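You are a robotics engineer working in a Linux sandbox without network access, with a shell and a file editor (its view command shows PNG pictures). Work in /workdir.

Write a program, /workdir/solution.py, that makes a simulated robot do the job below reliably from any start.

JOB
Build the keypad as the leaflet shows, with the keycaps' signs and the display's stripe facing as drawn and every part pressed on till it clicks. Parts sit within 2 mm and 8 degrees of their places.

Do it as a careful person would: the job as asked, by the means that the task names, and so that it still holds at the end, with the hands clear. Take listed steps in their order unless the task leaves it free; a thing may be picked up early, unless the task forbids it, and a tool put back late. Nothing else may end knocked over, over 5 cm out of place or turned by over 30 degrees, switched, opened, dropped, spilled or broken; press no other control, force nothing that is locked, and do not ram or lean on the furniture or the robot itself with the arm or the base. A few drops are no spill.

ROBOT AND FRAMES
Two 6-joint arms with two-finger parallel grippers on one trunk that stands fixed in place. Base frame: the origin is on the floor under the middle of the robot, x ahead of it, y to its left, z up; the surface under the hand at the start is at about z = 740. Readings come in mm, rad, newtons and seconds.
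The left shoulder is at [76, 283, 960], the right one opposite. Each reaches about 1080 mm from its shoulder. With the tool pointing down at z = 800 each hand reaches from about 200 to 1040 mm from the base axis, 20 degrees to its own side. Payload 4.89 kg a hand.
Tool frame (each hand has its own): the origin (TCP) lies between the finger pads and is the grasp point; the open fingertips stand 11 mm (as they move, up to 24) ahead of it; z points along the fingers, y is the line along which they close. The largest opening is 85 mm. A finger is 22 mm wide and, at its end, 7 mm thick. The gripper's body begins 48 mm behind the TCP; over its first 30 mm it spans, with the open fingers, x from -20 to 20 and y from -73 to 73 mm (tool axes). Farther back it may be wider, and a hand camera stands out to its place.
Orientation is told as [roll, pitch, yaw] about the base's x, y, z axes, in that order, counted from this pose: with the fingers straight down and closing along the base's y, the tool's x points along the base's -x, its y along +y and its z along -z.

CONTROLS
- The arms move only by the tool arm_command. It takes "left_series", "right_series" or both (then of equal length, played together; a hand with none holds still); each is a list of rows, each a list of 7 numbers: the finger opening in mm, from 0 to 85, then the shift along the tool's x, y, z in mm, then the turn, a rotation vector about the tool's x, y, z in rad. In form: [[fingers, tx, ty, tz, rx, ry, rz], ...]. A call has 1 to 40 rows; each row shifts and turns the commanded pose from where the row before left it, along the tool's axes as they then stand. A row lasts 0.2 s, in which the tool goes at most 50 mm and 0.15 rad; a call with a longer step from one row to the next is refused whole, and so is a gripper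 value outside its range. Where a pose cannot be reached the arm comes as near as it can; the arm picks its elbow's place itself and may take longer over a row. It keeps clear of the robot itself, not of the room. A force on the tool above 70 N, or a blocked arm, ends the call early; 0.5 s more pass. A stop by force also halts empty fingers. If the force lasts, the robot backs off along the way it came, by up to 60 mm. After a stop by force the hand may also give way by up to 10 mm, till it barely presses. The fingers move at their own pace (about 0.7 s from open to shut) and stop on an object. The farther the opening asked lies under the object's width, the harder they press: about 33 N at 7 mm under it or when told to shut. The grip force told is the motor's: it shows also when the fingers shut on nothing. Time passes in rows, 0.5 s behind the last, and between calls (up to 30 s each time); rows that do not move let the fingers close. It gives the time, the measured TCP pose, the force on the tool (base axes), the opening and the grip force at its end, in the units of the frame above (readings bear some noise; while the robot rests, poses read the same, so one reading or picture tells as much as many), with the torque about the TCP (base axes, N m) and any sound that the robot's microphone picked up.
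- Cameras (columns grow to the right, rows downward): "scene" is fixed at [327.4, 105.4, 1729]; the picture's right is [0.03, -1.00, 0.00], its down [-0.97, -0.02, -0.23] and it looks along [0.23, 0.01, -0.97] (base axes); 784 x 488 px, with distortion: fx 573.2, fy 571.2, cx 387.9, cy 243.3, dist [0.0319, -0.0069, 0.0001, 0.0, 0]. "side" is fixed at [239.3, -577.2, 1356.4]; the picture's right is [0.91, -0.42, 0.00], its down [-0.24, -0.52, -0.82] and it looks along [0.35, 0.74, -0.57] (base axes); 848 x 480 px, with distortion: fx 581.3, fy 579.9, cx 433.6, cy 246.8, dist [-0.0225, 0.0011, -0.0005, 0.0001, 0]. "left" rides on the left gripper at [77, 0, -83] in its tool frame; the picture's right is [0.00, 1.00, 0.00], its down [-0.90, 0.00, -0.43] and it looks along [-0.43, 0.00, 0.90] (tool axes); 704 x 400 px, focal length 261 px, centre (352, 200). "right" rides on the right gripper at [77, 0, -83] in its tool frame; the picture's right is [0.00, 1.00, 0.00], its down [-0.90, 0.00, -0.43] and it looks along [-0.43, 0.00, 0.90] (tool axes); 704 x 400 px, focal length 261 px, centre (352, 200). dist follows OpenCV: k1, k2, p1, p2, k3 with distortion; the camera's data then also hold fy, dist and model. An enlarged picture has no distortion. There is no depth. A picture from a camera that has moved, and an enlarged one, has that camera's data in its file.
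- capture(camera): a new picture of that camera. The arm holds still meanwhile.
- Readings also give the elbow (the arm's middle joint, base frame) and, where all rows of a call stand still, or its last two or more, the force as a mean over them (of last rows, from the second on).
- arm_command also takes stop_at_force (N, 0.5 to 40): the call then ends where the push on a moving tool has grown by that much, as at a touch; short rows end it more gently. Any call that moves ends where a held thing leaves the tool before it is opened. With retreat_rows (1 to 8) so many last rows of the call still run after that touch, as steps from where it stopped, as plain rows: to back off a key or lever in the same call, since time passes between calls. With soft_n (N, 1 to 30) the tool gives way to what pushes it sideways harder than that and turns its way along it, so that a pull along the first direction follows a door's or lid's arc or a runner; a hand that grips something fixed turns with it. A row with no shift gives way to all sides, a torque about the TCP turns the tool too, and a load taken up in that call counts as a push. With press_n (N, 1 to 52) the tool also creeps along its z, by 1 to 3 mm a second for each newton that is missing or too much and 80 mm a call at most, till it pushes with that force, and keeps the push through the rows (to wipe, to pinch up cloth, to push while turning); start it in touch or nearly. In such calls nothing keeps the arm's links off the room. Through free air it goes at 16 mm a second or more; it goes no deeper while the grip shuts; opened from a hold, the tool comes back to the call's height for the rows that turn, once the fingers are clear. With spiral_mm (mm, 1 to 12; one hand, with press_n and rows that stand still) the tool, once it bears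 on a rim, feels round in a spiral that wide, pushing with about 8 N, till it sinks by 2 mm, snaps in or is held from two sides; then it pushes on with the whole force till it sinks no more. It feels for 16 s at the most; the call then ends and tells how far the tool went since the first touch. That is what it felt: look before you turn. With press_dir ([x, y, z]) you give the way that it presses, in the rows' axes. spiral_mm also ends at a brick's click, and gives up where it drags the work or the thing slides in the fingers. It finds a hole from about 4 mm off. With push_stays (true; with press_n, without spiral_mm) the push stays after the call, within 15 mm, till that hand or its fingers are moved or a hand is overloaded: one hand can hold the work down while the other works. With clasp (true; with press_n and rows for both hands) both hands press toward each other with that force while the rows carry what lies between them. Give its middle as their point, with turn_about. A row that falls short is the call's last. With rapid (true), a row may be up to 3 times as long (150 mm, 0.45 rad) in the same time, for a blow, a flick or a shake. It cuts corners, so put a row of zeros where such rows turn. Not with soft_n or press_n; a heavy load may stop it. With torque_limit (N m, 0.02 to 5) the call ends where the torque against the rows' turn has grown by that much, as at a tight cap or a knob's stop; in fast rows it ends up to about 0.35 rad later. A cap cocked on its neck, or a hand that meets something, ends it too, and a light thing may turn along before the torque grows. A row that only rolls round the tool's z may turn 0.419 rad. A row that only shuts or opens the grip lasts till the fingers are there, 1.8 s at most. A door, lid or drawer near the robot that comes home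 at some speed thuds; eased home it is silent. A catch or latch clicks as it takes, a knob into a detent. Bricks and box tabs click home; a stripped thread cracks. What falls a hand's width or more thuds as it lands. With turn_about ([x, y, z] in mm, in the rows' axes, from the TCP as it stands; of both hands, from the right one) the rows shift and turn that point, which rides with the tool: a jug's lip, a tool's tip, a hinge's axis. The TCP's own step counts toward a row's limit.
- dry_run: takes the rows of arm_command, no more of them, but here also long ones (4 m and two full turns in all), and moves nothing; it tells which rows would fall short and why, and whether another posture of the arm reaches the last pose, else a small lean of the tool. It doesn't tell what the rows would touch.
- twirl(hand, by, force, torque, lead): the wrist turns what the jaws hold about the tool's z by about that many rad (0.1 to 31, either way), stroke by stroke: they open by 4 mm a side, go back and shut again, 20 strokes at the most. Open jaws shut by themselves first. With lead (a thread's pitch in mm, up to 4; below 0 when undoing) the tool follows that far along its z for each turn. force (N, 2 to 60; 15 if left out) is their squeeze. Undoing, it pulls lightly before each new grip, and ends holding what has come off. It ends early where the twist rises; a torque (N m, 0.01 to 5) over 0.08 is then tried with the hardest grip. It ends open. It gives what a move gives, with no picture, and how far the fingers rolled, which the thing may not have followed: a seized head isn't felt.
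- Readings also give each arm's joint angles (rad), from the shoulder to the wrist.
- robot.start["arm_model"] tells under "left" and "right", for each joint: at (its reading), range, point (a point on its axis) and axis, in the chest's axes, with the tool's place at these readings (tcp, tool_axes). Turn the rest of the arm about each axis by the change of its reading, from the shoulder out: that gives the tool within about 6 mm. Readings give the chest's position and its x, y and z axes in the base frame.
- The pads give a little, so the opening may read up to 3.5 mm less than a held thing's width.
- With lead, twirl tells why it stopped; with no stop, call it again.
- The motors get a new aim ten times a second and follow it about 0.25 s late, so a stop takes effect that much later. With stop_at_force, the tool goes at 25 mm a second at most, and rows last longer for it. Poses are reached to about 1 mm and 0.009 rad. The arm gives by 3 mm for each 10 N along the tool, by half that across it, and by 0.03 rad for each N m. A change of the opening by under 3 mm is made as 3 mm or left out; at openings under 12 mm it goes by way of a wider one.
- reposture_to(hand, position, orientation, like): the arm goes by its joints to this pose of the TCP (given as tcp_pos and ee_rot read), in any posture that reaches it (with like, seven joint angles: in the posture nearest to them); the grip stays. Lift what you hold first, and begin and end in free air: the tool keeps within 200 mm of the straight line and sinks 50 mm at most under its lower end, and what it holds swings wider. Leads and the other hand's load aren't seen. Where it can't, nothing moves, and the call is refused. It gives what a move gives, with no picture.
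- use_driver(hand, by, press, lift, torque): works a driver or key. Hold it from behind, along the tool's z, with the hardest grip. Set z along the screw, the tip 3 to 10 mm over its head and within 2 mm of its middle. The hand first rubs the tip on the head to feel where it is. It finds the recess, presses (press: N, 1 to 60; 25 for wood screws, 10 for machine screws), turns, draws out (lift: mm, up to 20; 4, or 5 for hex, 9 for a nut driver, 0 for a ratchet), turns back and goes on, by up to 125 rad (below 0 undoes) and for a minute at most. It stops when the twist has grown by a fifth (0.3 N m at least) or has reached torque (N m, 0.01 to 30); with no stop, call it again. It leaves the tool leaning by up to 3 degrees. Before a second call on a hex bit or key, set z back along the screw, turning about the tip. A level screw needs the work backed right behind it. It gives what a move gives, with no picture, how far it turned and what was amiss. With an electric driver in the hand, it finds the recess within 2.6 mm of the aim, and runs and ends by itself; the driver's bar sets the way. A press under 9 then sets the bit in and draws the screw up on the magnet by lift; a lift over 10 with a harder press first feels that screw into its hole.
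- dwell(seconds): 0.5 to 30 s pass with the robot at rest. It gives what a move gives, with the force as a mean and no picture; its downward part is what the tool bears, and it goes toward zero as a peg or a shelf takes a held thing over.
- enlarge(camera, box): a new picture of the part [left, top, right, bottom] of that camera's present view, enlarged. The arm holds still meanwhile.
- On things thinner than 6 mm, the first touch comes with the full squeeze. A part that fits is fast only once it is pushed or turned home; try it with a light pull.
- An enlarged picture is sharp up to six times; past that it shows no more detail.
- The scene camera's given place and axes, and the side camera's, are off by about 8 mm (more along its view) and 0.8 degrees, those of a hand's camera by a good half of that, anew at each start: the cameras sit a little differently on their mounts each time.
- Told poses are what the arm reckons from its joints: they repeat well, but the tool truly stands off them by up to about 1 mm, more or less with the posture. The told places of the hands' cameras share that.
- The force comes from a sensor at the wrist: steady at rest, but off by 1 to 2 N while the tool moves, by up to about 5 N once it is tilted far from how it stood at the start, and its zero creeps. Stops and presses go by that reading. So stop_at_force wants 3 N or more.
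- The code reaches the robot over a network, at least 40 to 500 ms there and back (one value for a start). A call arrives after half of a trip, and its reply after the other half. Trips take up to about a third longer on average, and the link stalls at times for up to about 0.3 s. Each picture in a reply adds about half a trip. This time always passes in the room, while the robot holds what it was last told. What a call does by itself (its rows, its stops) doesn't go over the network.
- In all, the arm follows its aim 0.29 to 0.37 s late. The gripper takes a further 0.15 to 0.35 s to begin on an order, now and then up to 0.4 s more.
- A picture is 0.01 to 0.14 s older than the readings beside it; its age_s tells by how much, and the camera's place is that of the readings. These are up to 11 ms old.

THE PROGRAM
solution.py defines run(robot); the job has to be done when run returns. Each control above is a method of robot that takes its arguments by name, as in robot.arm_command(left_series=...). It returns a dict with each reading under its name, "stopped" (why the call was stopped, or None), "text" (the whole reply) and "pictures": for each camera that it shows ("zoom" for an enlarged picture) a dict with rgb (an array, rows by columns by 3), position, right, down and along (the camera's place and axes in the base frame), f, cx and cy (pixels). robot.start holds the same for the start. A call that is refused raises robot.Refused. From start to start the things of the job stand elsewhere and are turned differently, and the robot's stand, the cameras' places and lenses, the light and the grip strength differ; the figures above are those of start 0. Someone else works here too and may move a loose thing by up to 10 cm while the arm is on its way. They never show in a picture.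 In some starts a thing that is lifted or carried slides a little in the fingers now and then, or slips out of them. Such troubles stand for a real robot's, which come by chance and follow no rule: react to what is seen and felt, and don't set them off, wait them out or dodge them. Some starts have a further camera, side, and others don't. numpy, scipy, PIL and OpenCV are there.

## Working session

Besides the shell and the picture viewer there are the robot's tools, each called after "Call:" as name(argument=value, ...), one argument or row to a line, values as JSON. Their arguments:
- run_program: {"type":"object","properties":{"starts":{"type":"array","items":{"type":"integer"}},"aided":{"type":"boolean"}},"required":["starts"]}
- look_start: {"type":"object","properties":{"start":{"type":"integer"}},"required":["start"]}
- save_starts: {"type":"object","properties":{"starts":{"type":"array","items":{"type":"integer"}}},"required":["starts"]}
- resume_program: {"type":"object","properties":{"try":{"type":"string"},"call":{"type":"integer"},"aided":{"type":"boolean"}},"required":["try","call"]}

Start 0 reads:
clock: 0.0
left_tcp_pos: [639.3, 354.2, 1048.1]
left_ee_rot: [0.0, 0.0, 0.0]
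left_ft_force: [0.0, 0.0, 0.0]
left_moment: [0.0, 0.0, 0.0]
left_finger_gap: 85.0
left_finger_force: 0.2
left_joint angles: [-0.119, 0.201, 0.0, 1.592, 1.792, 1.571, -0.119]
left_elbow: [145.1, 423.0, 1376.0]
right_tcp_pos: [607.5, -180.0, 1040.0]
right_ee_rot: [0.0, 0.0, 0.0]
right_ft_force: [0.0, 0.0, 0.0]
right_moment: [0.0, 0.0, 0.0]
right_finger_gap: 85.0
right_finger_force: 0.1
right_joint angles: [0.187, 0.241, 0.0, 1.564, 1.805, 1.571, 0.187]
right_elbow: [158.0, -394.2, 1373.1]
chest position: [0.1, -0.2, 960.0]
chest axes: [[1.0, 0.0, 0.0], [0.0, 1.0, 0.0], [0.0, 0.0, 1.0]]
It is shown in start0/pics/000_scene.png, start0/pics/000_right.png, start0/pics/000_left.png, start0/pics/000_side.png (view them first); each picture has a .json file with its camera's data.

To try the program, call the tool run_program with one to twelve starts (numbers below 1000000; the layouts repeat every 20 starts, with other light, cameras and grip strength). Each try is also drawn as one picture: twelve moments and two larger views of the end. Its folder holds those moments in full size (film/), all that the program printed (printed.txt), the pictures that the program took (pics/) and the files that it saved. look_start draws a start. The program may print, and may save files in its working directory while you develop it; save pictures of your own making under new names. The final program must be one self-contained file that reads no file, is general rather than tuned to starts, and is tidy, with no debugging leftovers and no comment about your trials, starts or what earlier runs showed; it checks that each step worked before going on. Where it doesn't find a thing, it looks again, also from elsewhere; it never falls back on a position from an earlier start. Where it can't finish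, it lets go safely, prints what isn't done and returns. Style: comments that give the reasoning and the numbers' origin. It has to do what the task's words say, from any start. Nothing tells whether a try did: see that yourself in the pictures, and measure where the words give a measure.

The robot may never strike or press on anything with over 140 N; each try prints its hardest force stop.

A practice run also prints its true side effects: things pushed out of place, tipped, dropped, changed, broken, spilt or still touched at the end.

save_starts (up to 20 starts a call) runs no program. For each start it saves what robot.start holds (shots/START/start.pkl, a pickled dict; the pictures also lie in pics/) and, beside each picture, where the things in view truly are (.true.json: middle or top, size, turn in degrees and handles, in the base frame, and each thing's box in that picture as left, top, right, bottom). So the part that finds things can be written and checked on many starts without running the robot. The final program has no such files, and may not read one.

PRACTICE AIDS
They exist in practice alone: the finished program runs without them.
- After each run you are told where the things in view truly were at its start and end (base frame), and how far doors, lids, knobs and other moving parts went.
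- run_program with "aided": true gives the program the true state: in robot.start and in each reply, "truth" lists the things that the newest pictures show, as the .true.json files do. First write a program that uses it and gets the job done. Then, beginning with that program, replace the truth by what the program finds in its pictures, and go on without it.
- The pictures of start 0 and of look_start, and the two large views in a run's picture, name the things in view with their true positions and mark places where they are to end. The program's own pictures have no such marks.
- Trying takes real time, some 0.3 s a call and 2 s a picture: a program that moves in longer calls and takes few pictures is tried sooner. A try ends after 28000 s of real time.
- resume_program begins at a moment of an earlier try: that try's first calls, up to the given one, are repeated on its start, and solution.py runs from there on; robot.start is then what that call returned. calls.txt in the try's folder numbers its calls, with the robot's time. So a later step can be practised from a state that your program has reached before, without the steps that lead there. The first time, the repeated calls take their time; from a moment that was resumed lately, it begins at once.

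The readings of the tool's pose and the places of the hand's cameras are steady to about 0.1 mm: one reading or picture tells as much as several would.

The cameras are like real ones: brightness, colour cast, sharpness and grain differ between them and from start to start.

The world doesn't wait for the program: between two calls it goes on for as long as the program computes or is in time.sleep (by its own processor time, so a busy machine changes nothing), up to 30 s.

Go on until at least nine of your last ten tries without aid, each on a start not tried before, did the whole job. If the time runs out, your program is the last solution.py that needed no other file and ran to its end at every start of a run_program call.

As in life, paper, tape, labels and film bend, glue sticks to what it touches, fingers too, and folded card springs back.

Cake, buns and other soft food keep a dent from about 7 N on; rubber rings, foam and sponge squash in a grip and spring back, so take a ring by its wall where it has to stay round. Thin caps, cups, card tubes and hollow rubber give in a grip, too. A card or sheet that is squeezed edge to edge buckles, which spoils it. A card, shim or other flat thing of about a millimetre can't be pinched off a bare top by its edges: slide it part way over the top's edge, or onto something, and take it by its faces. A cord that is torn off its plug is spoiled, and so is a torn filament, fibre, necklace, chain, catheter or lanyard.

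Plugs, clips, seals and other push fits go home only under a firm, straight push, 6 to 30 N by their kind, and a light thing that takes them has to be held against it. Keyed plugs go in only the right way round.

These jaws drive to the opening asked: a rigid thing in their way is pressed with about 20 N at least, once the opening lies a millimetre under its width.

```bash
cd /workdir; ls -laR . | head -50; cat start0/pics/*.json; nproc; free -g; python3 -V; pip list 2>/dev/null
```

```text
.:
total 16
drwxr-xr-x  4 agent agent 4096 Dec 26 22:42 .
drwxr-xr-x 22 root  root  4096 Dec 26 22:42 ..
drwxr-xr-x  2 agent agent 4096 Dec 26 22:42 pics
drwxr-xr-x  3 agent agent 4096 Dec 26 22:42 start0

./pics:
total 8
drwxr-xr-x 2 agent agent 4096 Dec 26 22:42 .
drwxr-xr-x 4 agent agent 4096 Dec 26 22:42 ..

./start0:
total 12
drwxr-xr-x 3 agent agent 4096 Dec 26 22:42 .
drwxr-xr-x 4 agent agent 4096 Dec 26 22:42 ..
drwxr-xr-x 2 agent agent 4096 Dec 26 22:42 pics

./start0/pics:
total 1812
drwxr-xr-x 2 agent agent   4096 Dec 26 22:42 .
drwxr-xr-x 3 agent agent   4096 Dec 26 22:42 ..
-rw-r--r-- 1 agent agent    194 Jan  1  1970 000_left.json
-rw-r--r-- 1 agent agent 394971 Jan  1  1970 000_left.png
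-rw-r--r-- 1 agent agent    194 Jan  1  1970 000_right.json
-rw-r--r-- 1 agent agent 351854 Jan  1  1970 000_right.png
-rw-r--r-- 1 agent agent    271 Jan  1  1970 000_scene.json
-rw-r--r-- 1 agent agent 465585 Jan  1  1970 000_scene.png
-rw-r--r-- 1 agent agent    276 Jan  1  1970 000_side.json
-rw-r--r-- 1 agent agent 610783 Jan  1  1970 000_side.png
{"position": [561.4, 353.1, 1131.0], "right": [0.0015, 1.0, 0.0004], "down": [0.9025, -0.0015, 0.4307], "along": [0.4307, -0.0003, -0.9025], "f": 260.9, "cx": 352.0, "cy": 200.0, "age_s": 0.049}{"position": [530.3, -180.8, 1121.8], "right": [0.0017, 1.0, 0.0012], "down": [0.9025, -0.0021, 0.4308], "along": [0.4308, 0.0004, -0.9025], "f": 260.9, "cx": 352.0, "cy": 200.0, "age_s": 0.024}{"position": [327.4, 105.4, 1729.0], "right": [0.0253, -0.9997, 0.0], "down": [-0.9734, -0.0247, -0.2278], "along": [0.2277, 0.0058, -0.9737], "f": 573.2, "cx": 387.9, "cy": 243.3, "fy": 571.2, "dist": [0.0319, -0.0069, 0.0001, 0.0, 0], "model": "radial", "age_s": 0.097}{"position": [239.3, -577.2, 1356.4], "right": [0.9058, -0.4237, 0.0], "down": [-0.2421, -0.5175, -0.8207], "along": [0.3478, 0.7434, -0.5713], "f": 581.3, "cx": 433.6, "cy": 246.8, "fy": 579.9, "dist": [-0.0225, 0.0011, -0.0005, 0.0001, 0], "model": "radial", "age_s": 0.103}2
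               total        used        free      shared  buff/cache   available
Mem:               3           0           3           0           0           3
Swap:              0           0           0
Python 3.13.15
```

View /workdir/start0/pics/000_scene.png

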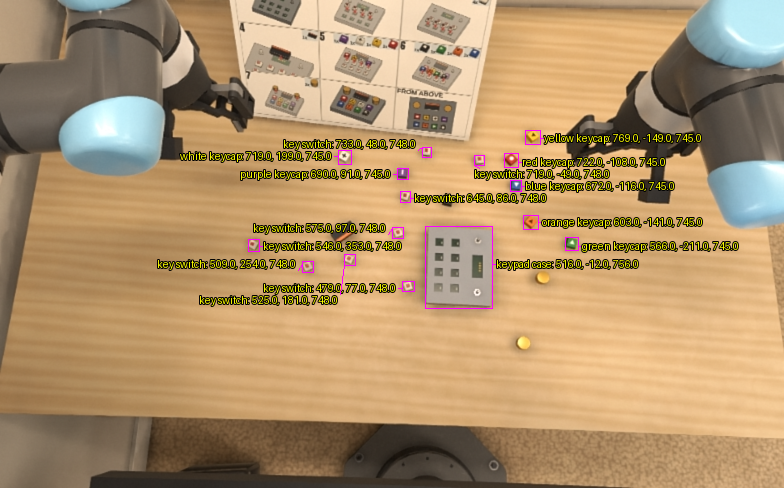

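View /workdir/start0/pics/000_right.png

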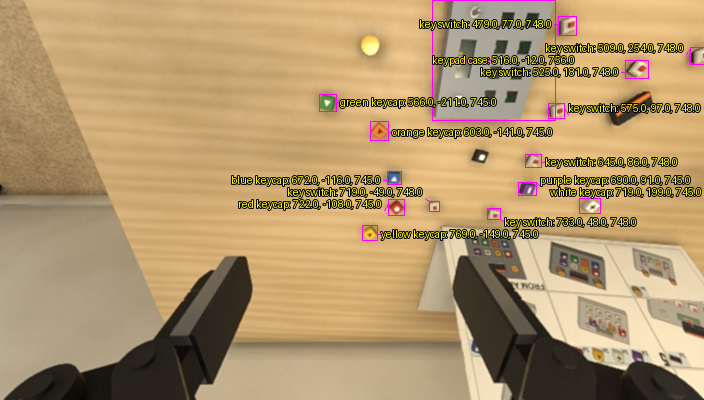

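View /workdir/start0/pics/000_left.png

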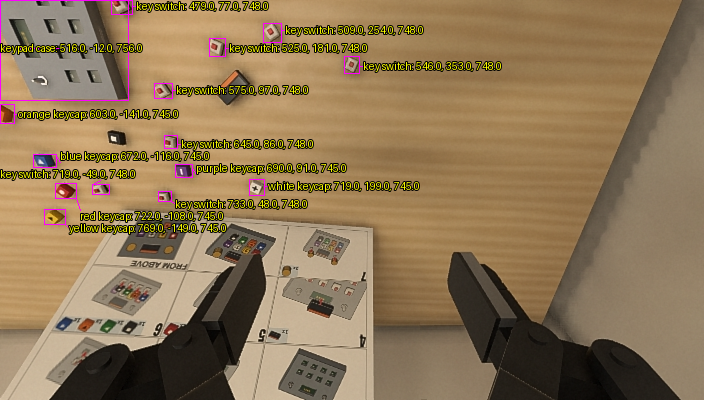

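View /workdir/start0/pics/000_side.png

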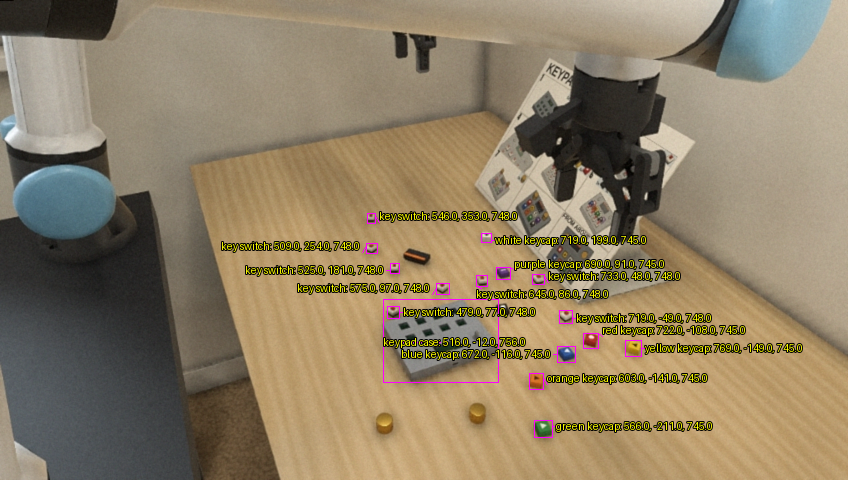

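Call:
save_starts(
  starts=[0,1,2,3,4,5,6,7,8,9,10,11,12,13,14,15,16,17,18,19],
)

```text
shots/0: start.pkl, pics/000_scene.true.json, pics/000_right.true.json, pics/000_left.true.json, pics/000_side.true.json
shots/1: start.pkl, pics/000_scene.true.json, pics/000_right.true.json, pics/000_left.true.json, pics/000_side.true.json
shots/2: start.pkl, pics/000_scene.true.json, pics/000_right.true.json, pics/000_left.true.json, pics/000_side.true.json
shots/3: start.pkl, pics/000_scene.true.json, pics/000_right.true.json, pics/000_left.true.json, pics/000_side.true.json
shots/4: start.pkl, pics/000_scene.true.json, pics/000_right.true.json, pics/000_left.true.json, pics/000_side.true.json
shots/5: start.pkl, pics/000_scene.true.json, pics/000_right.true.json, pics/000_left.true.json, pics/000_side.true.json
shots/6: start.pkl, pics/000_scene.true.json, pics/000_right.true.json, pics/000_left.true.json, pics/000_side.true.json
shots/7: start.pkl, pics/000_scene.true.json, pics/000_right.true.json, pics/000_left.true.json, pics/000_side.true.json
shots/8: start.pkl, pics/000_scene.true.json, pics/000_right.true.json, pics/000_left.true.json, pics/000_side.true.json
shots/9: start.pkl, pics/000_scene.true.json, pics/000_right.true.json, pics/000_left.true.json, pics/000_side.true.json
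shots/10: start.pkl, pics/000_scene.true.json, pics/000_right.true.json, pics/000_left.true.json, pics/000_side.true.json
shots/11: start.pkl, pics/000_scene.true.json, pics/000_right.true.json, pics/000_left.true.json, pics/000_side.true.json
shots/12: start.pkl, pics/000_scene.true.json, pics/000_right.true.json, pics/000_left.true.json, pics/000_side.true.json
shots/13: start.pkl, pics/000_scene.true.json, pics/000_right.true.json, pics/000_left.true.json, pics/000_side.true.json
shots/14: start.pkl, pics/000_scene.true.json, pics/000_right.true.json, pics/000_left.true.json, pics/000_side.true.json
shots/15: start.pkl, pics/000_scene.true.json, pics/000_right.true.json, pics/000_left.true.json, pics/000_side.true.json
shots/16: start.pkl, pics/000_scene.true.json, pics/000_right.true.json, pics/000_left.true.json, pics/000_side.true.json
shots/17: start.pkl, pics/000_scene.true.json, pics/000_right.true.json, pics/000_left.true.json, pics/000_side.true.json
shots/18: start.pkl, pics/000_scene.true.json, pics/000_right.true.json, pics/000_left.true.json, pics/000_side.true.json
shots/19: start.pkl, pics/000_scene.true.json, pics/000_right.true.json, pics/000_left.true.json, pics/000_side.true.json
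```

```bash
cd /workdir; ls shots/0 shots/0/pics; cat shots/0/pics/000_scene.true.json; python3 -c "
import pickle
d=pickle.load(open('shots/0/start.pkl','rb'))
for k,v in d.items():
    if k!='pictures': print(k,':',v)
for k,v in d['pictures'].items():
    print(k,{a:(b if a!='rgb' else b.shape) for a,b in v.items()})
import numpy,scipy,cv2,PIL
print(numpy.__version__,scipy.__version__,cv2.__version__,PIL.__version__)
"; python3 -c "help('modules')" 2>/dev/null | tr -s ' ' '\n' | grep -v '^_' | tr '\n' ' '; which gcc g++ cc
```

```text
shots/0:
pics
start.pkl

shots/0/pics:
000_left.json
000_left.png
000_left.true.json
000_right.json
000_right.png
000_right.true.json
000_scene.json
000_scene.png
000_scene.true.json
000_side.json
000_side.png
000_side.true.json
{"time_s": 0.0, "things": [{"name": "keypad case", "centre": [516.0, -12.0, 756.0], "size": [136.0, 112.0, 33.0], "yaw": 179.0, "tilt": 0, "foot_top_z": [740.0, 773.0], "box": [425, 226, 492, 308]}, {"name": "key switch", "centre": [546.0, 353.0, 748.0], "size": [16.0, 16.0, 15.0], "yaw": 155.0, "tilt": 0, "foot_top_z": [740.0, 755.0], "box": [248, 239, 259, 251]}, {"name": "key switch", "centre": [575.0, 97.0, 748.0], "size": [16.0, 16.0, 15.0], "yaw": -66.0, "tilt": 0, "foot_top_z": [740.0, 755.0], "box": [392, 227, 403, 238]}, {"name": "key switch", "centre": [509.0, 254.0, 748.0], "size": [16.0, 16.0, 15.0], "yaw": 119.0, "tilt": 0, "foot_top_z": [740.0, 755.0], "box": [302, 261, 313, 272]}, {"name": "key switch", "centre": [733.0, 48.0, 748.0], "size": [16.0, 16.0, 15.0], "yaw": -95.0, "tilt": 0, "foot_top_z": [740.0, 755.0], "box": [422, 147, 431, 157]}, {"name": "key switch", "centre": [645.0, 86.0, 748.0], "size": [16.0, 16.0, 15.0], "yaw": 75.0, "tilt": 0, "foot_top_z": [740.0, 755.0], "box": [400, 191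, 410, 202]}, {"name": "key switch", "centre": [479.0, 77.0, 748.0], "size": [16.0, 16.0, 15.0], "yaw": -161.0, "tilt": 0, "foot_top_z": [740.0, 755.0], "box": [402, 281, 414, 291]}, {"name": "key switch", "centre": [719.0, -49.0, 748.0], "size": [16.0, 16.0, 15.0], "yaw": 6.0, "tilt": 0, "foot_top_z": [740.0, 755.0], "box": [474, 155, 484, 165]}, {"name": "key switch", "centre": [525.0, 181.0, 748.0], "size": [16.0, 16.0, 15.0], "yaw": 65.0, "tilt": 0, "foot_top_z": [740.0, 755.0], "box": [344, 254, 355, 265]}, {"name": "red keycap", "centre": [722.0, -108.0, 745.0], "size": [18.0, 18.0, 10.0], "yaw": -48.0, "tilt": 0, "foot_top_z": [740.0, 750.0], "box": [504, 153, 518, 167]}, {"name": "yellow keycap", "centre": [769.0, -149.0, 745.0], "size": [18.0, 18.0, 10.0], "yaw": 36.0, "tilt": 0, "foot_top_z": [740.0, 750.0], "box": [525, 130, 540, 144]}, {"name": "white keycap", "centre": [719.0, 199.0, 745.0], "size": [18.0, 18.0, 10.0], "yaw": -30.0, "tilt": 0, "foot_top_z": [740.0, 750.0], "box": [338, 150, 351, 164]}, {"name": "purple keycap", "centre": [690.0, 91.0, 745.0], "size": [18.0, 18.0, 10.0], "yaw": -5.0, "tilt": 0, "foot_top_z": [740.0, 750.0], "box": [397, 168, 408, 179]}, {"name": "blue keycap", "centre": [672.0, -116.0, 745.0], "size": [18.0, 18.0, 10.0], "yaw": -5.0, "tilt": 0, "foot_top_z": [740.0, 750.0], "box": [510, 180, 521, 191]}, {"name": "orange keycap", "centre": [603.0, -141.0, 745.0], "size": [18.0, 18.0, 10.0], "yaw": 50.0, "tilt": 0, "foot_top_z": [740.0, 750.0], "box": [523, 215, 538, 229]}, {"name": "green keycap", "centre": [566.0, -211.0, 745.0], "size": [18.0, 18.0, 10.0], "yaw": -14.0, "tilt": 0, "foot_top_z": [740.0, 750.0], "box": [565, 237, 578, 250]}]}stopped : None
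text : clock: 0.0
left_tcp_pos: [639.3, 354.2, 1048.1]
left_ee_rot: [0.0, 0.0, 0.0]
left_ft_force: [0.0, 0.0, 0.0]
left_moment: [0.0, 0.0, 0.0]
left_finger_gap: 85.0
left_finger_force: 0.2
left_joint angles: [-0.119, 0.201, 0.0, 1.592, 1.792, 1.571, -0.119]
left_elbow: [145.1, 423.0, 1376.0]
right_tcp_pos: [607.5, -180.0, 1040.0]
right_ee_rot: [0.0, 0.0, 0.0]
right_ft_force: [0.0, 0.0, 0.0]
right_moment: [0.0, 0.0, 0.0]
right_finger_gap: 85.0
right_finger_force: 0.1
right_joint angles: [0.187, 0.241, 0.0, 1.564, 1.805, 1.571, 0.187]
right_elbow: [158.0, -394.2, 1373.1]
chest position: [0.1, -0.2, 960.0]
chest axes: [[1.0, 0.0, 0.0], [0.0, 1.0, 0.0], [0.0, 0.0, 1.0]]
clock : 0.0
left_tcp_pos : [639.3, 354.2, 1048.1]
left_ee_rot : [0.0, 0.0, 0.0]
left_ft_force : [0.0, 0.0, 0.0]
left_moment : [0.0, 0.0, 0.0]
left_finger_gap : 85.0
left_finger_force : 0.2
left_joint angles : [-0.119, 0.201, 0.0, 1.592, 1.792, 1.571, -0.119]
left_elbow : [145.1, 423.0, 1376.0]
right_tcp_pos : [607.5, -180.0, 1040.0]
right_ee_rot : [0.0, 0.0, 0.0]
right_ft_force : [0.0, 0.0, 0.0]
right_moment : [0.0, 0.0, 0.0]
right_finger_gap : 85.0
right_finger_force : 0.1
right_joint angles : [0.187, 0.241, 0.0, 1.564, 1.805, 1.571, 0.187]
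right_elbow : [158.0, -394.2, 1373.1]
chest position : [0.1, -0.2, 960.0]
chest axes : [[1.0, 0.0, 0.0], [0.0, 1.0, 0.0], [0.0, 0.0, 1.0]]
arm_model : {'left': {'at': [-0.11903, 0.20141, 0.0, 1.59174, 1.79315, 1.57027, -0.11868], 'range': [[-2.96706, 2.96706], [-1.65806, 1.95477], [0.0, 0.0], [0.03491, 2.86234], [-1.15192, 4.76475], [-2.96706, 2.96706], [-3.05433, 3.05433]], 'point': [[60.0, 420.0, 0.0], [76.4, 283.0, 0.0], [76.4, 283.0, 0.0], [145.2, 423.1, 416.4], [524.9, 468.5, 330.0], [540.0, 342.4, 330.0], [639.3, 354.2, 230.0]], 'axis': [[0.0, 0.0, -1.0], [-0.1187, 0.9929, 0.0], [0.0, 0.0, 0.0], [-0.1187, 0.9929, 0.0], [0.1187, -0.9929, 0.0], [0.9929, 0.1187, 0.0002], [-0.0002, 0.0004, 1.0]], 'slides': [False, False, False, False, False, False, False], 'tcp': [639.3, 354.2, 88.0], 'tool_axes': [[-1.0, -0.0003, -0.0002], [-0.0003, 1.0, -0.0004], [0.0002, -0.0004, -1.0]]}, 'right': {'at': [0.18727, 0.24051, 0.0, 1.56416, 1.80502, 1.5708, 0.18745], 'range': [[-2.96706, 2.96706], [-1.65806, 1.95477], [0.0, 0.0], [0.03491, 2.86234], [-1.15192, 4.76475], [-2.96706, 2.96706], [-3.05433, 3.05433]], 'point': [[60.0, -420.0, 0.0], [34.3, -284.4, 0.0], [34.3, -284.4, 0.0], [158.2, -394.3, 412.8], [532.8, -323.2, 321.9], [509.2, -198.5, 321.9], [607.4, -179.8, 221.9]], 'axis': [[0.0, 0.0, 1.0], [-0.1863, 0.9825, 0.0], [0.0, 0.0, 0.0], [-0.1863, 0.9825, 0.0], [0.1863, -0.9825, 0.0], [-0.9825, -0.1863, -0.0003], [0.0003, 0.0001, -1.0]], 'slides': [False, False, False, False, False, False, False], 'tcp': [607.5, -179.8, 79.9], 'tool_axes': [[-1.0, 0.0, -0.0003], [0.0, 1.0, 0.0001], [0.0003, 0.0001, -1.0]]}}
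scene {'position': array([ 327.4,  105.4, 1729. ]), 'right': array([ 0.0253, -0.9997,  0.    ]), 'down': array([-0.9734, -0.0247, -0.2278]), 'along': array([ 0.2277,  0.0058, -0.9737]), 'f': 573.2, 'cx': 387.9, 'cy': 243.3, 'fy': 571.2, 'dist': array([ 0.0319, -0.0069,  0.0001,  0.    ,  0.    ]), 'model': 'radial', 'age_s': 0.097, 'rgb': (488, 784, 3)}
right {'position': array([ 530.3, -180.8, 1121.8]), 'right': array([0.0017, 1.    , 0.0012]), 'down': array([ 0.9025, -0.0021,  0.4308]), 'along': array([ 4.308e-01,  4.000e-04, -9.025e-01]), 'f': 260.9, 'cx': 352.0, 'cy': 200.0, 'age_s': 0.024, 'rgb': (400, 704, 3)}
left {'position': array([ 561.4,  353.1, 1131. ]), 'right': array([1.5e-03, 1.0e+00, 4.0e-04]), 'down': array([ 0.9025, -0.0015,  0.4307]), 'along': array([ 4.307e-01, -3.000e-04, -9.025e-01]), 'f': 260.9, 'cx': 352.0, 'cy': 200.0, 'age_s': 0.049, 'rgb': (400, 704, 3)}
side {'position': array([ 239.3, -577.2, 1356.4]), 'right': array([ 0.9058, -0.4237,  0.    ]), 'down': array([-0.2421, -0.5175, -0.8207]), 'along': array([ 0.3478,  0.7434, -0.5713]), 'f': 581.3, 'cx': 433.6, 'cy': 246.8, 'fy': 579.9, 'dist': array([-0.0225,  0.0011, -0.0005,  0.0001,  0.    ]), 'model': 'radial', 'age_s': 0.103, 'rgb': (480, 848, 3)}
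2.3.5 1.16.1 4.12.0 12.3.0
 Please wait a moment while I gather a list of all available modules... OpenGL fcntl readline PIL filecmp reprlib fileinput resource fnmatch rlcompleter fractions robot_link fsspec runpy ftplib sched functools scipy gc secrets genericpath select getopt selectors getpass shelve gettext shlex glfw shutil glob signal graphlib site grp smtplib gzip socket hashlib socketserver heapq sqlite3 hmac sre_compile html sre_constants http sre_parse idlelib ssl imaplib stat importlib statistics importlib_resources string inspect stringprep io struct ipaddress subprocess abc itertools symtable absl json sys antigravity keyword sysconfig argparse linecache syslog array locale tabnanny ast logging tarfile asyncio lzma tempfile atexit mailbox termios base64 marshal test bdb math textwrap binascii mimetypes this bisect mmap threading builtins modulefinder time bz2 mujoco timeit cProfile multiprocessing tkinter calendar netrc token cmath ntpath tokenize cmd nturl2path tomllib code numbers trace codecs numpy traceback codeop opcode tracemalloc collections operator tty colorsys optparse turtle compileall os turtledemo concurrent pathlib types configparser pdb typing contextlib pickle typing_extensions contextvars pickletools unicodedata copy pkgutil unittest copyreg platform urllib csv plistlib uuid ctypes poplib venv curses posix warnings cv2 posixpath wave dataclasses pprint weakref datetime profile webbrowser dbm pstats wsgiref decimal pty xml difflib pwd xmlrpc dis py_compile xxlimited doctest pyclbr xxlimited_35 email pydoc xxsubtype encodings pydoc_data zipapp ensurepip pyexpat zipfile enum queue zipimport errno quopri zipp etils random zlib faulthandler re zoneinfo Enter any module name to get more help. Or, type "modules spam" to search for modules whose name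 or summary contain the string "spam". which: no gcc in (/usr/local/sbin:/usr/local/bin:/usr/sbin:/usr/bin:/sbin:/bin)
which: no g++ in (/usr/local/sbin:/usr/local/bin:/usr/sbin:/usr/bin:/sbin:/bin)
which: no cc in (/usr/local/sbin:/usr/local/bin:/usr/sbin:/usr/bin:/sbin:/bin)
```

```bash
cd /workdir; mkdir -p dev view; cat > dev/mont.py <<'E'
import pickle,cv2,numpy as np,json
ims=[]
for s in range(20):
    d=pickle.load(open(f'shots/{s}/start.pkl','rb'))
    im=d['pictures']['scene']['rgb'][:,:,::-1].copy()
    print(s,im.shape,{k:(v['rgb'].shape[:2],v['f']) for k,v in d['pictures'].items()},d['left_tcp_pos'],d['right_tcp_pos'],d['chest position'],d['pictures']['scene']['position'])
    im=cv2.resize(im,(784,488))
    cv2.putText(im,str(s),(10,470),0,1,(0,0,255),2)
    ims.append(im)
for k in range(0,20,4):
    cv2.imwrite(f'view/m{k//4}.png',np.vstack([np.hstack(ims[k:k+2]),np.hstack(ims[k+2:k+4])]))
for s in range(20):
    th={}
    for c in ['scene','left','right','side']:
        t=json.load(open(f'shots/{s}/pics/000_{c}.true.json'))
        for x in t['things']:
            th[(x['name'],tuple(x['centre']))]=x
    from collections import Counter
    print(s,[ (x['centre'],x['size'],x['yaw'],x['foot_top_z']) for x in th.values() if 'case' in x['name']],dict(Counter(k[0] for k in th)))
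E
python3 dev/mont.py
```

```text
0 (488, 784, 3) {'scene': ((488, 784), 573.2), 'right': ((400, 704), 260.9), 'left': ((400, 704), 260.9), 'side': ((480, 848), 581.3)} [639.3, 354.2, 1048.1] [607.5, -180.0, 1040.0] [0.1, -0.2, 960.0] [ 327.4  105.4 1729. ]
1 (488, 784, 3) {'scene': ((488, 784), 652.6), 'right': ((400, 704), 260.9), 'left': ((400, 704), 260.9), 'side': ((480, 848), 638.7)} [530.2, 336.1, 1047.4] [678.2, -220.0, 995.0] [-0.0, 0.1, 959.8] [ 281.4  136.6 1689.5]
2 (488, 784, 3) {'scene': ((488, 784), 652.6), 'right': ((400, 704), 260.9), 'left': ((400, 704), 260.9), 'side': ((480, 848), 585.6)} [603.2, 258.3, 1087.7] [605.0, -227.6, 1041.4] [0.1, -0.0, 959.9] [ 250.9 -618.9 1423.2]
3 (488, 784, 3) {'scene': ((488, 784), 635.6), 'right': ((400, 704), 260.9), 'left': ((400, 704), 260.9), 'side': ((480, 848), 577.9)} [655.0, 218.7, 1020.2] [690.7, -320.2, 1039.9] [-0.0, -0.1, 960.0] [ 451.2 -184.2 1704.7]
4 (488, 784, 3) {'scene': ((488, 784), 559.3), 'right': ((400, 704), 260.9), 'left': ((400, 704), 260.9), 'side': ((480, 848), 638.7)} [706.3, 329.2, 1017.4] [640.2, -284.4, 1090.2] [-0.1, -0.2, 960.0] [ 840.5  341.3 1618.6]
5 (488, 784, 3) {'scene': ((488, 784), 519.9), 'right': ((400, 704), 260.9), 'left': ((400, 704), 260.9), 'side': ((480, 848), 526.9)} [541.0, 146.0, 1050.8] [568.4, -308.2, 1071.1] [0.1, 0.1, 960.0] [ 882.2  471.7 1470.3]
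6 (488, 784, 3) {'scene': ((488, 784), 652.6), 'right': ((400, 704), 260.9), 'left': ((400, 704), 260.9), 'side': ((480, 848), 638.7)} [691.8, 362.7, 1041.5] [731.2, -318.0, 985.4] [0.0, -0.1, 960.1] [ 145.8 -586.5 1337.7]
7 (488, 784, 3) {'scene': ((488, 784), 652.6), 'right': ((400, 704), 260.9), 'left': ((400, 704), 260.9), 'side': ((480, 848), 552.5)} [572.3, 336.4, 1026.1] [534.4, -171.4, 1077.8] [-0.1, -0.0, 959.9] [  75.4 -706.3 1349.2]
8 (488, 784, 3) {'scene': ((488, 784), 652.6), 'right': ((400, 704), 260.9), 'left': ((400, 704), 260.9), 'side': ((480, 848), 604.6)} [673.1, 164.0, 986.5] [551.2, -378.0, 1048.2] [0.0, 0.0, 959.9] [ 368.    30.8 1705.4]
9 (488, 784, 3) {'scene': ((488, 784), 526.8), 'right': ((400, 704), 260.9), 'left': ((400, 704), 260.9), 'side': ((480, 848), 638.7)} [677.7, 325.5, 1017.7] [679.6, -235.1, 1038.4] [-0.0, -0.0, 960.0] [ 259.   245.3 1678.9]
10 (488, 784, 3) {'scene': ((488, 784), 557.4), 'right': ((400, 704), 260.9), 'left': ((400, 704), 260.9), 'side': ((480, 848), 597.8)} [645.3, 35.9, 996.7] [538.8, -361.6, 1024.4] [0.0, 0.1, 960.0] [ 263.9 -102.  1709.3]
11 (488, 784, 3) {'scene': ((488, 784), 558.2), 'right': ((400, 704), 260.9), 'left': ((400, 704), 260.9), 'side': ((480, 848), 626.2)} [547.5, 291.5, 998.1] [676.0, -227.1, 989.6] [-0.1, 0.1, 959.8] [ 175.9   25.1 1712.2]
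12 (488, 784, 3) {'scene': ((488, 784), 652.4), 'right': ((400, 704), 260.9), 'left': ((400, 704), 260.9), 'side': ((480, 848), 516.2)} [561.9, 294.8, 1071.3] [576.8, -242.7, 1084.3] [0.0, 0.0, 960.3] [ 124.5 -727.6 1367.6]
13 (488, 784, 3) {'scene': ((488, 784), 652.6), 'right': ((400, 704), 260.9), 'left': ((400, 704), 260.9), 'side': ((480, 848), 604.7)} [610.7, 203.8, 1010.2] [587.4, -177.2, 1079.2] [-0.0, 0.1, 960.1] [ 271.7   56.2 1713.5]
14 (488, 784, 3) {'scene': ((488, 784), 652.6), 'right': ((400, 704), 260.9), 'left': ((400, 704), 260.9), 'side': ((480, 848), 638.7)} [511.0, 230.8, 1054.6] [515.9, -219.1, 1050.5] [-0.0, 0.1, 960.0] [ 104.6  589.1 1427. ]
15 (488, 784, 3) {'scene': ((488, 784), 652.6), 'right': ((400, 704), 260.9), 'left': ((400, 704), 260.9), 'side': ((480, 848), 533.2)} [568.9, 317.2, 1086.6] [653.6, -168.0, 1041.5] [-0.1, 0.1, 959.9] [  60.6 -566.3 1400.5]
16 (488, 784, 3) {'scene': ((488, 784), 652.6), 'right': ((400, 704), 260.9), 'left': ((400, 704), 260.9), 'side': ((480, 848), 638.7)} [591.6, 253.6, 1038.4] [632.9, -283.3, 1074.4] [-0.1, 0.0, 960.0] [ -32.4 -581.9 1327. ]
17 (488, 784, 3) {'scene': ((488, 784), 652.6), 'right': ((400, 704), 260.9), 'left': ((400, 704), 260.9), 'side': ((480, 848), 496.9)} [612.4, 375.2, 991.0] [543.5, -137.9, 1070.4] [0.0, -0.1, 960.1] [ -76.9 -576.3 1394.8]
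18 (488, 784, 3) {'scene': ((488, 784), 652.6), 'right': ((400, 704), 260.9), 'left': ((400, 704), 260.9), 'side': ((480, 848), 638.7)} [722.8, 318.5, 1007.4] [706.4, -288.2, 1016.0] [0.1, -0.1, 960.0] [ 413.5  515.7 1623.7]
19 (488, 784, 3) {'scene': ((488, 784), 549.7), 'right': ((400, 704), 260.9), 'left': ((400, 704), 260.9), 'side': ((480, 848), 563.1)} [645.6, 312.9, 990.1] [544.6, -133.0, 1083.6] [0.1, 0.0, 959.9] [ 316.9    1.8 1719.9]
0 [([516.0, -12.0, 756.0], [136.0, 112.0, 33.0], 179.0, [740.0, 773.0])] {'keypad case': 1, 'key switch': 8, 'red keycap': 1, 'yellow keycap': 1, 'white keycap': 1, 'purple keycap': 1, 'blue keycap': 1, 'orange keycap': 1, 'green keycap': 1}
1 [([543.0, 113.0, 756.0], [136.0, 112.0, 33.0], -88.0, [740.0, 773.0])] {'keypad case': 1, 'key switch': 8, 'red keycap': 1, 'yellow keycap': 1, 'white keycap': 1, 'purple keycap': 1, 'blue keycap': 1, 'orange keycap': 1, 'green keycap': 1}
2 [([539.0, 189.0, 756.0], [136.0, 112.0, 33.0], -74.0, [740.0, 773.0])] {'keypad case': 1, 'key switch': 8, 'red keycap': 1, 'yellow keycap': 1, 'white keycap': 1, 'purple keycap': 1, 'blue keycap': 1, 'orange keycap': 1, 'green keycap': 1}
3 [([596.0, -99.0, 756.0], [136.0, 112.0, 33.0], 70.0, [740.0, 773.0])] {'keypad case': 1, 'key switch': 8, 'red keycap': 1, 'yellow keycap': 1, 'white keycap': 1, 'purple keycap': 1, 'blue keycap': 1, 'orange keycap': 1, 'green keycap': 1}
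4 [([534.0, 0.0, 756.0], [136.0, 112.0, 33.0], -83.0, [740.0, 773.0])] {'keypad case': 1, 'key switch': 8, 'red keycap': 1, 'yellow keycap': 1, 'white keycap': 1, 'purple keycap': 1, 'blue keycap': 1, 'orange keycap': 1, 'green keycap': 1}
5 [([551.0, 5.0, 756.0], [136.0, 112.0, 33.0], -173.0, [740.0, 773.0])] {'keypad case': 1, 'key switch': 8, 'red keycap': 1, 'yellow keycap': 1, 'white keycap': 1, 'purple keycap': 1, 'blue keycap': 1, 'orange keycap': 1, 'green keycap': 1}
6 [([531.0, -76.0, 756.0], [136.0, 112.0, 33.0], -64.0, [740.0, 773.0])] {'keypad case': 1, 'key switch': 8, 'red keycap': 1, 'yellow keycap': 1, 'white keycap': 1, 'purple keycap': 1, 'blue keycap': 1, 'orange keycap': 1, 'green keycap': 1}
7 [([336.0, 172.0, 756.0], [136.0, 112.0, 33.0], 168.0, [740.0, 773.0])] {'keypad case': 1, 'key switch': 8, 'red keycap': 1, 'yellow keycap': 1, 'white keycap': 1, 'purple keycap': 1, 'blue keycap': 1, 'orange keycap': 1, 'green keycap': 1}
8 [([710.0, -92.0, 756.0], [136.0, 112.0, 33.0], 164.0, [740.0, 773.0])] {'keypad case': 1, 'key switch': 8, 'red keycap': 1, 'yellow keycap': 1, 'white keycap': 1, 'purple keycap': 1, 'blue keycap': 1, 'orange keycap': 1, 'green keycap': 1}
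9 [([465.0, 39.0, 756.0], [136.0, 112.0, 33.0], -46.0, [740.0, 773.0])] {'keypad case': 1, 'key switch': 8, 'red keycap': 1, 'yellow keycap': 1, 'white keycap': 1, 'purple keycap': 1, 'blue keycap': 1, 'orange keycap': 1, 'green keycap': 1}
10 [([544.0, -89.0, 756.0], [136.0, 112.0, 33.0], -92.0, [740.0, 773.0])] {'keypad case': 1, 'key switch': 8, 'red keycap': 1, 'yellow keycap': 1, 'white keycap': 1, 'purple keycap': 1, 'blue keycap': 1, 'orange keycap': 1, 'green keycap': 1}
11 [([550.0, -7.0, 756.0], [136.0, 112.0, 33.0], -89.0, [740.0, 773.0])] {'keypad case': 1, 'key switch': 8, 'red keycap': 1, 'yellow keycap': 1, 'white keycap': 1, 'purple keycap': 1, 'blue keycap': 1, 'orange keycap': 1, 'green keycap': 1}
12 [([656.0, -10.0, 756.0], [136.0, 112.0, 33.0], -80.0, [740.0, 773.0])] {'keypad case': 1, 'key switch': 8, 'red keycap': 1, 'yellow keycap': 1, 'white keycap': 1, 'purple keycap': 1, 'blue keycap': 1, 'orange keycap': 1, 'green keycap': 1}
13 [([595.0, 90.0, 756.0], [136.0, 112.0, 33.0], -85.0, [740.0, 773.0])] {'keypad case': 1, 'key switch': 8, 'red keycap': 1, 'yellow keycap': 1, 'white keycap': 1, 'purple keycap': 1, 'blue keycap': 1, 'orange keycap': 1, 'green keycap': 1}
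14 [([582.0, 58.0, 756.0], [136.0, 112.0, 33.0], 115.0, [740.0, 773.0])] {'keypad case': 1, 'key switch': 8, 'red keycap': 1, 'yellow keycap': 1, 'white keycap': 1, 'purple keycap': 1, 'blue keycap': 1, 'orange keycap': 1, 'green keycap': 1}
15 [([670.0, -27.0, 756.0], [136.0, 112.0, 33.0], 74.0, [740.0, 773.0])] {'keypad case': 1, 'key switch': 8, 'red keycap': 1, 'yellow keycap': 1, 'white keycap': 1, 'purple keycap': 1, 'blue keycap': 1, 'orange keycap': 1, 'green keycap': 1}
16 [([441.0, 100.0, 756.0], [136.0, 112.0, 33.0], 105.0, [740.0, 773.0])] {'keypad case': 1, 'key switch': 8, 'red keycap': 1, 'yellow keycap': 1, 'white keycap': 1, 'purple keycap': 1, 'blue keycap': 1, 'orange keycap': 1, 'green keycap': 1}
17 [([457.0, 156.0, 756.0], [136.0, 112.0, 33.0], 78.0, [740.0, 773.0])] {'keypad case': 1, 'key switch': 8, 'red keycap': 1, 'yellow keycap': 1, 'white keycap': 1, 'purple keycap': 1, 'blue keycap': 1, 'orange keycap': 1, 'green keycap': 1}
18 [([612.0, -26.0, 756.0], [136.0, 112.0, 33.0], -88.0, [740.0, 773.0])] {'keypad case': 1, 'key switch': 8, 'red keycap': 1, 'yellow keycap': 1, 'white keycap': 1, 'purple keycap': 1, 'blue keycap': 1, 'orange keycap': 1, 'green keycap': 1}
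19 [([680.0, -17.0, 756.0], [136.0, 112.0, 33.0], -87.0, [740.0, 773.0])] {'keypad case': 1, 'key switch': 8, 'red keycap': 1, 'yellow keycap': 1, 'white keycap': 1, 'purple keycap': 1, 'blue keycap': 1, 'orange keycap': 1, 'green keycap': 1}
```

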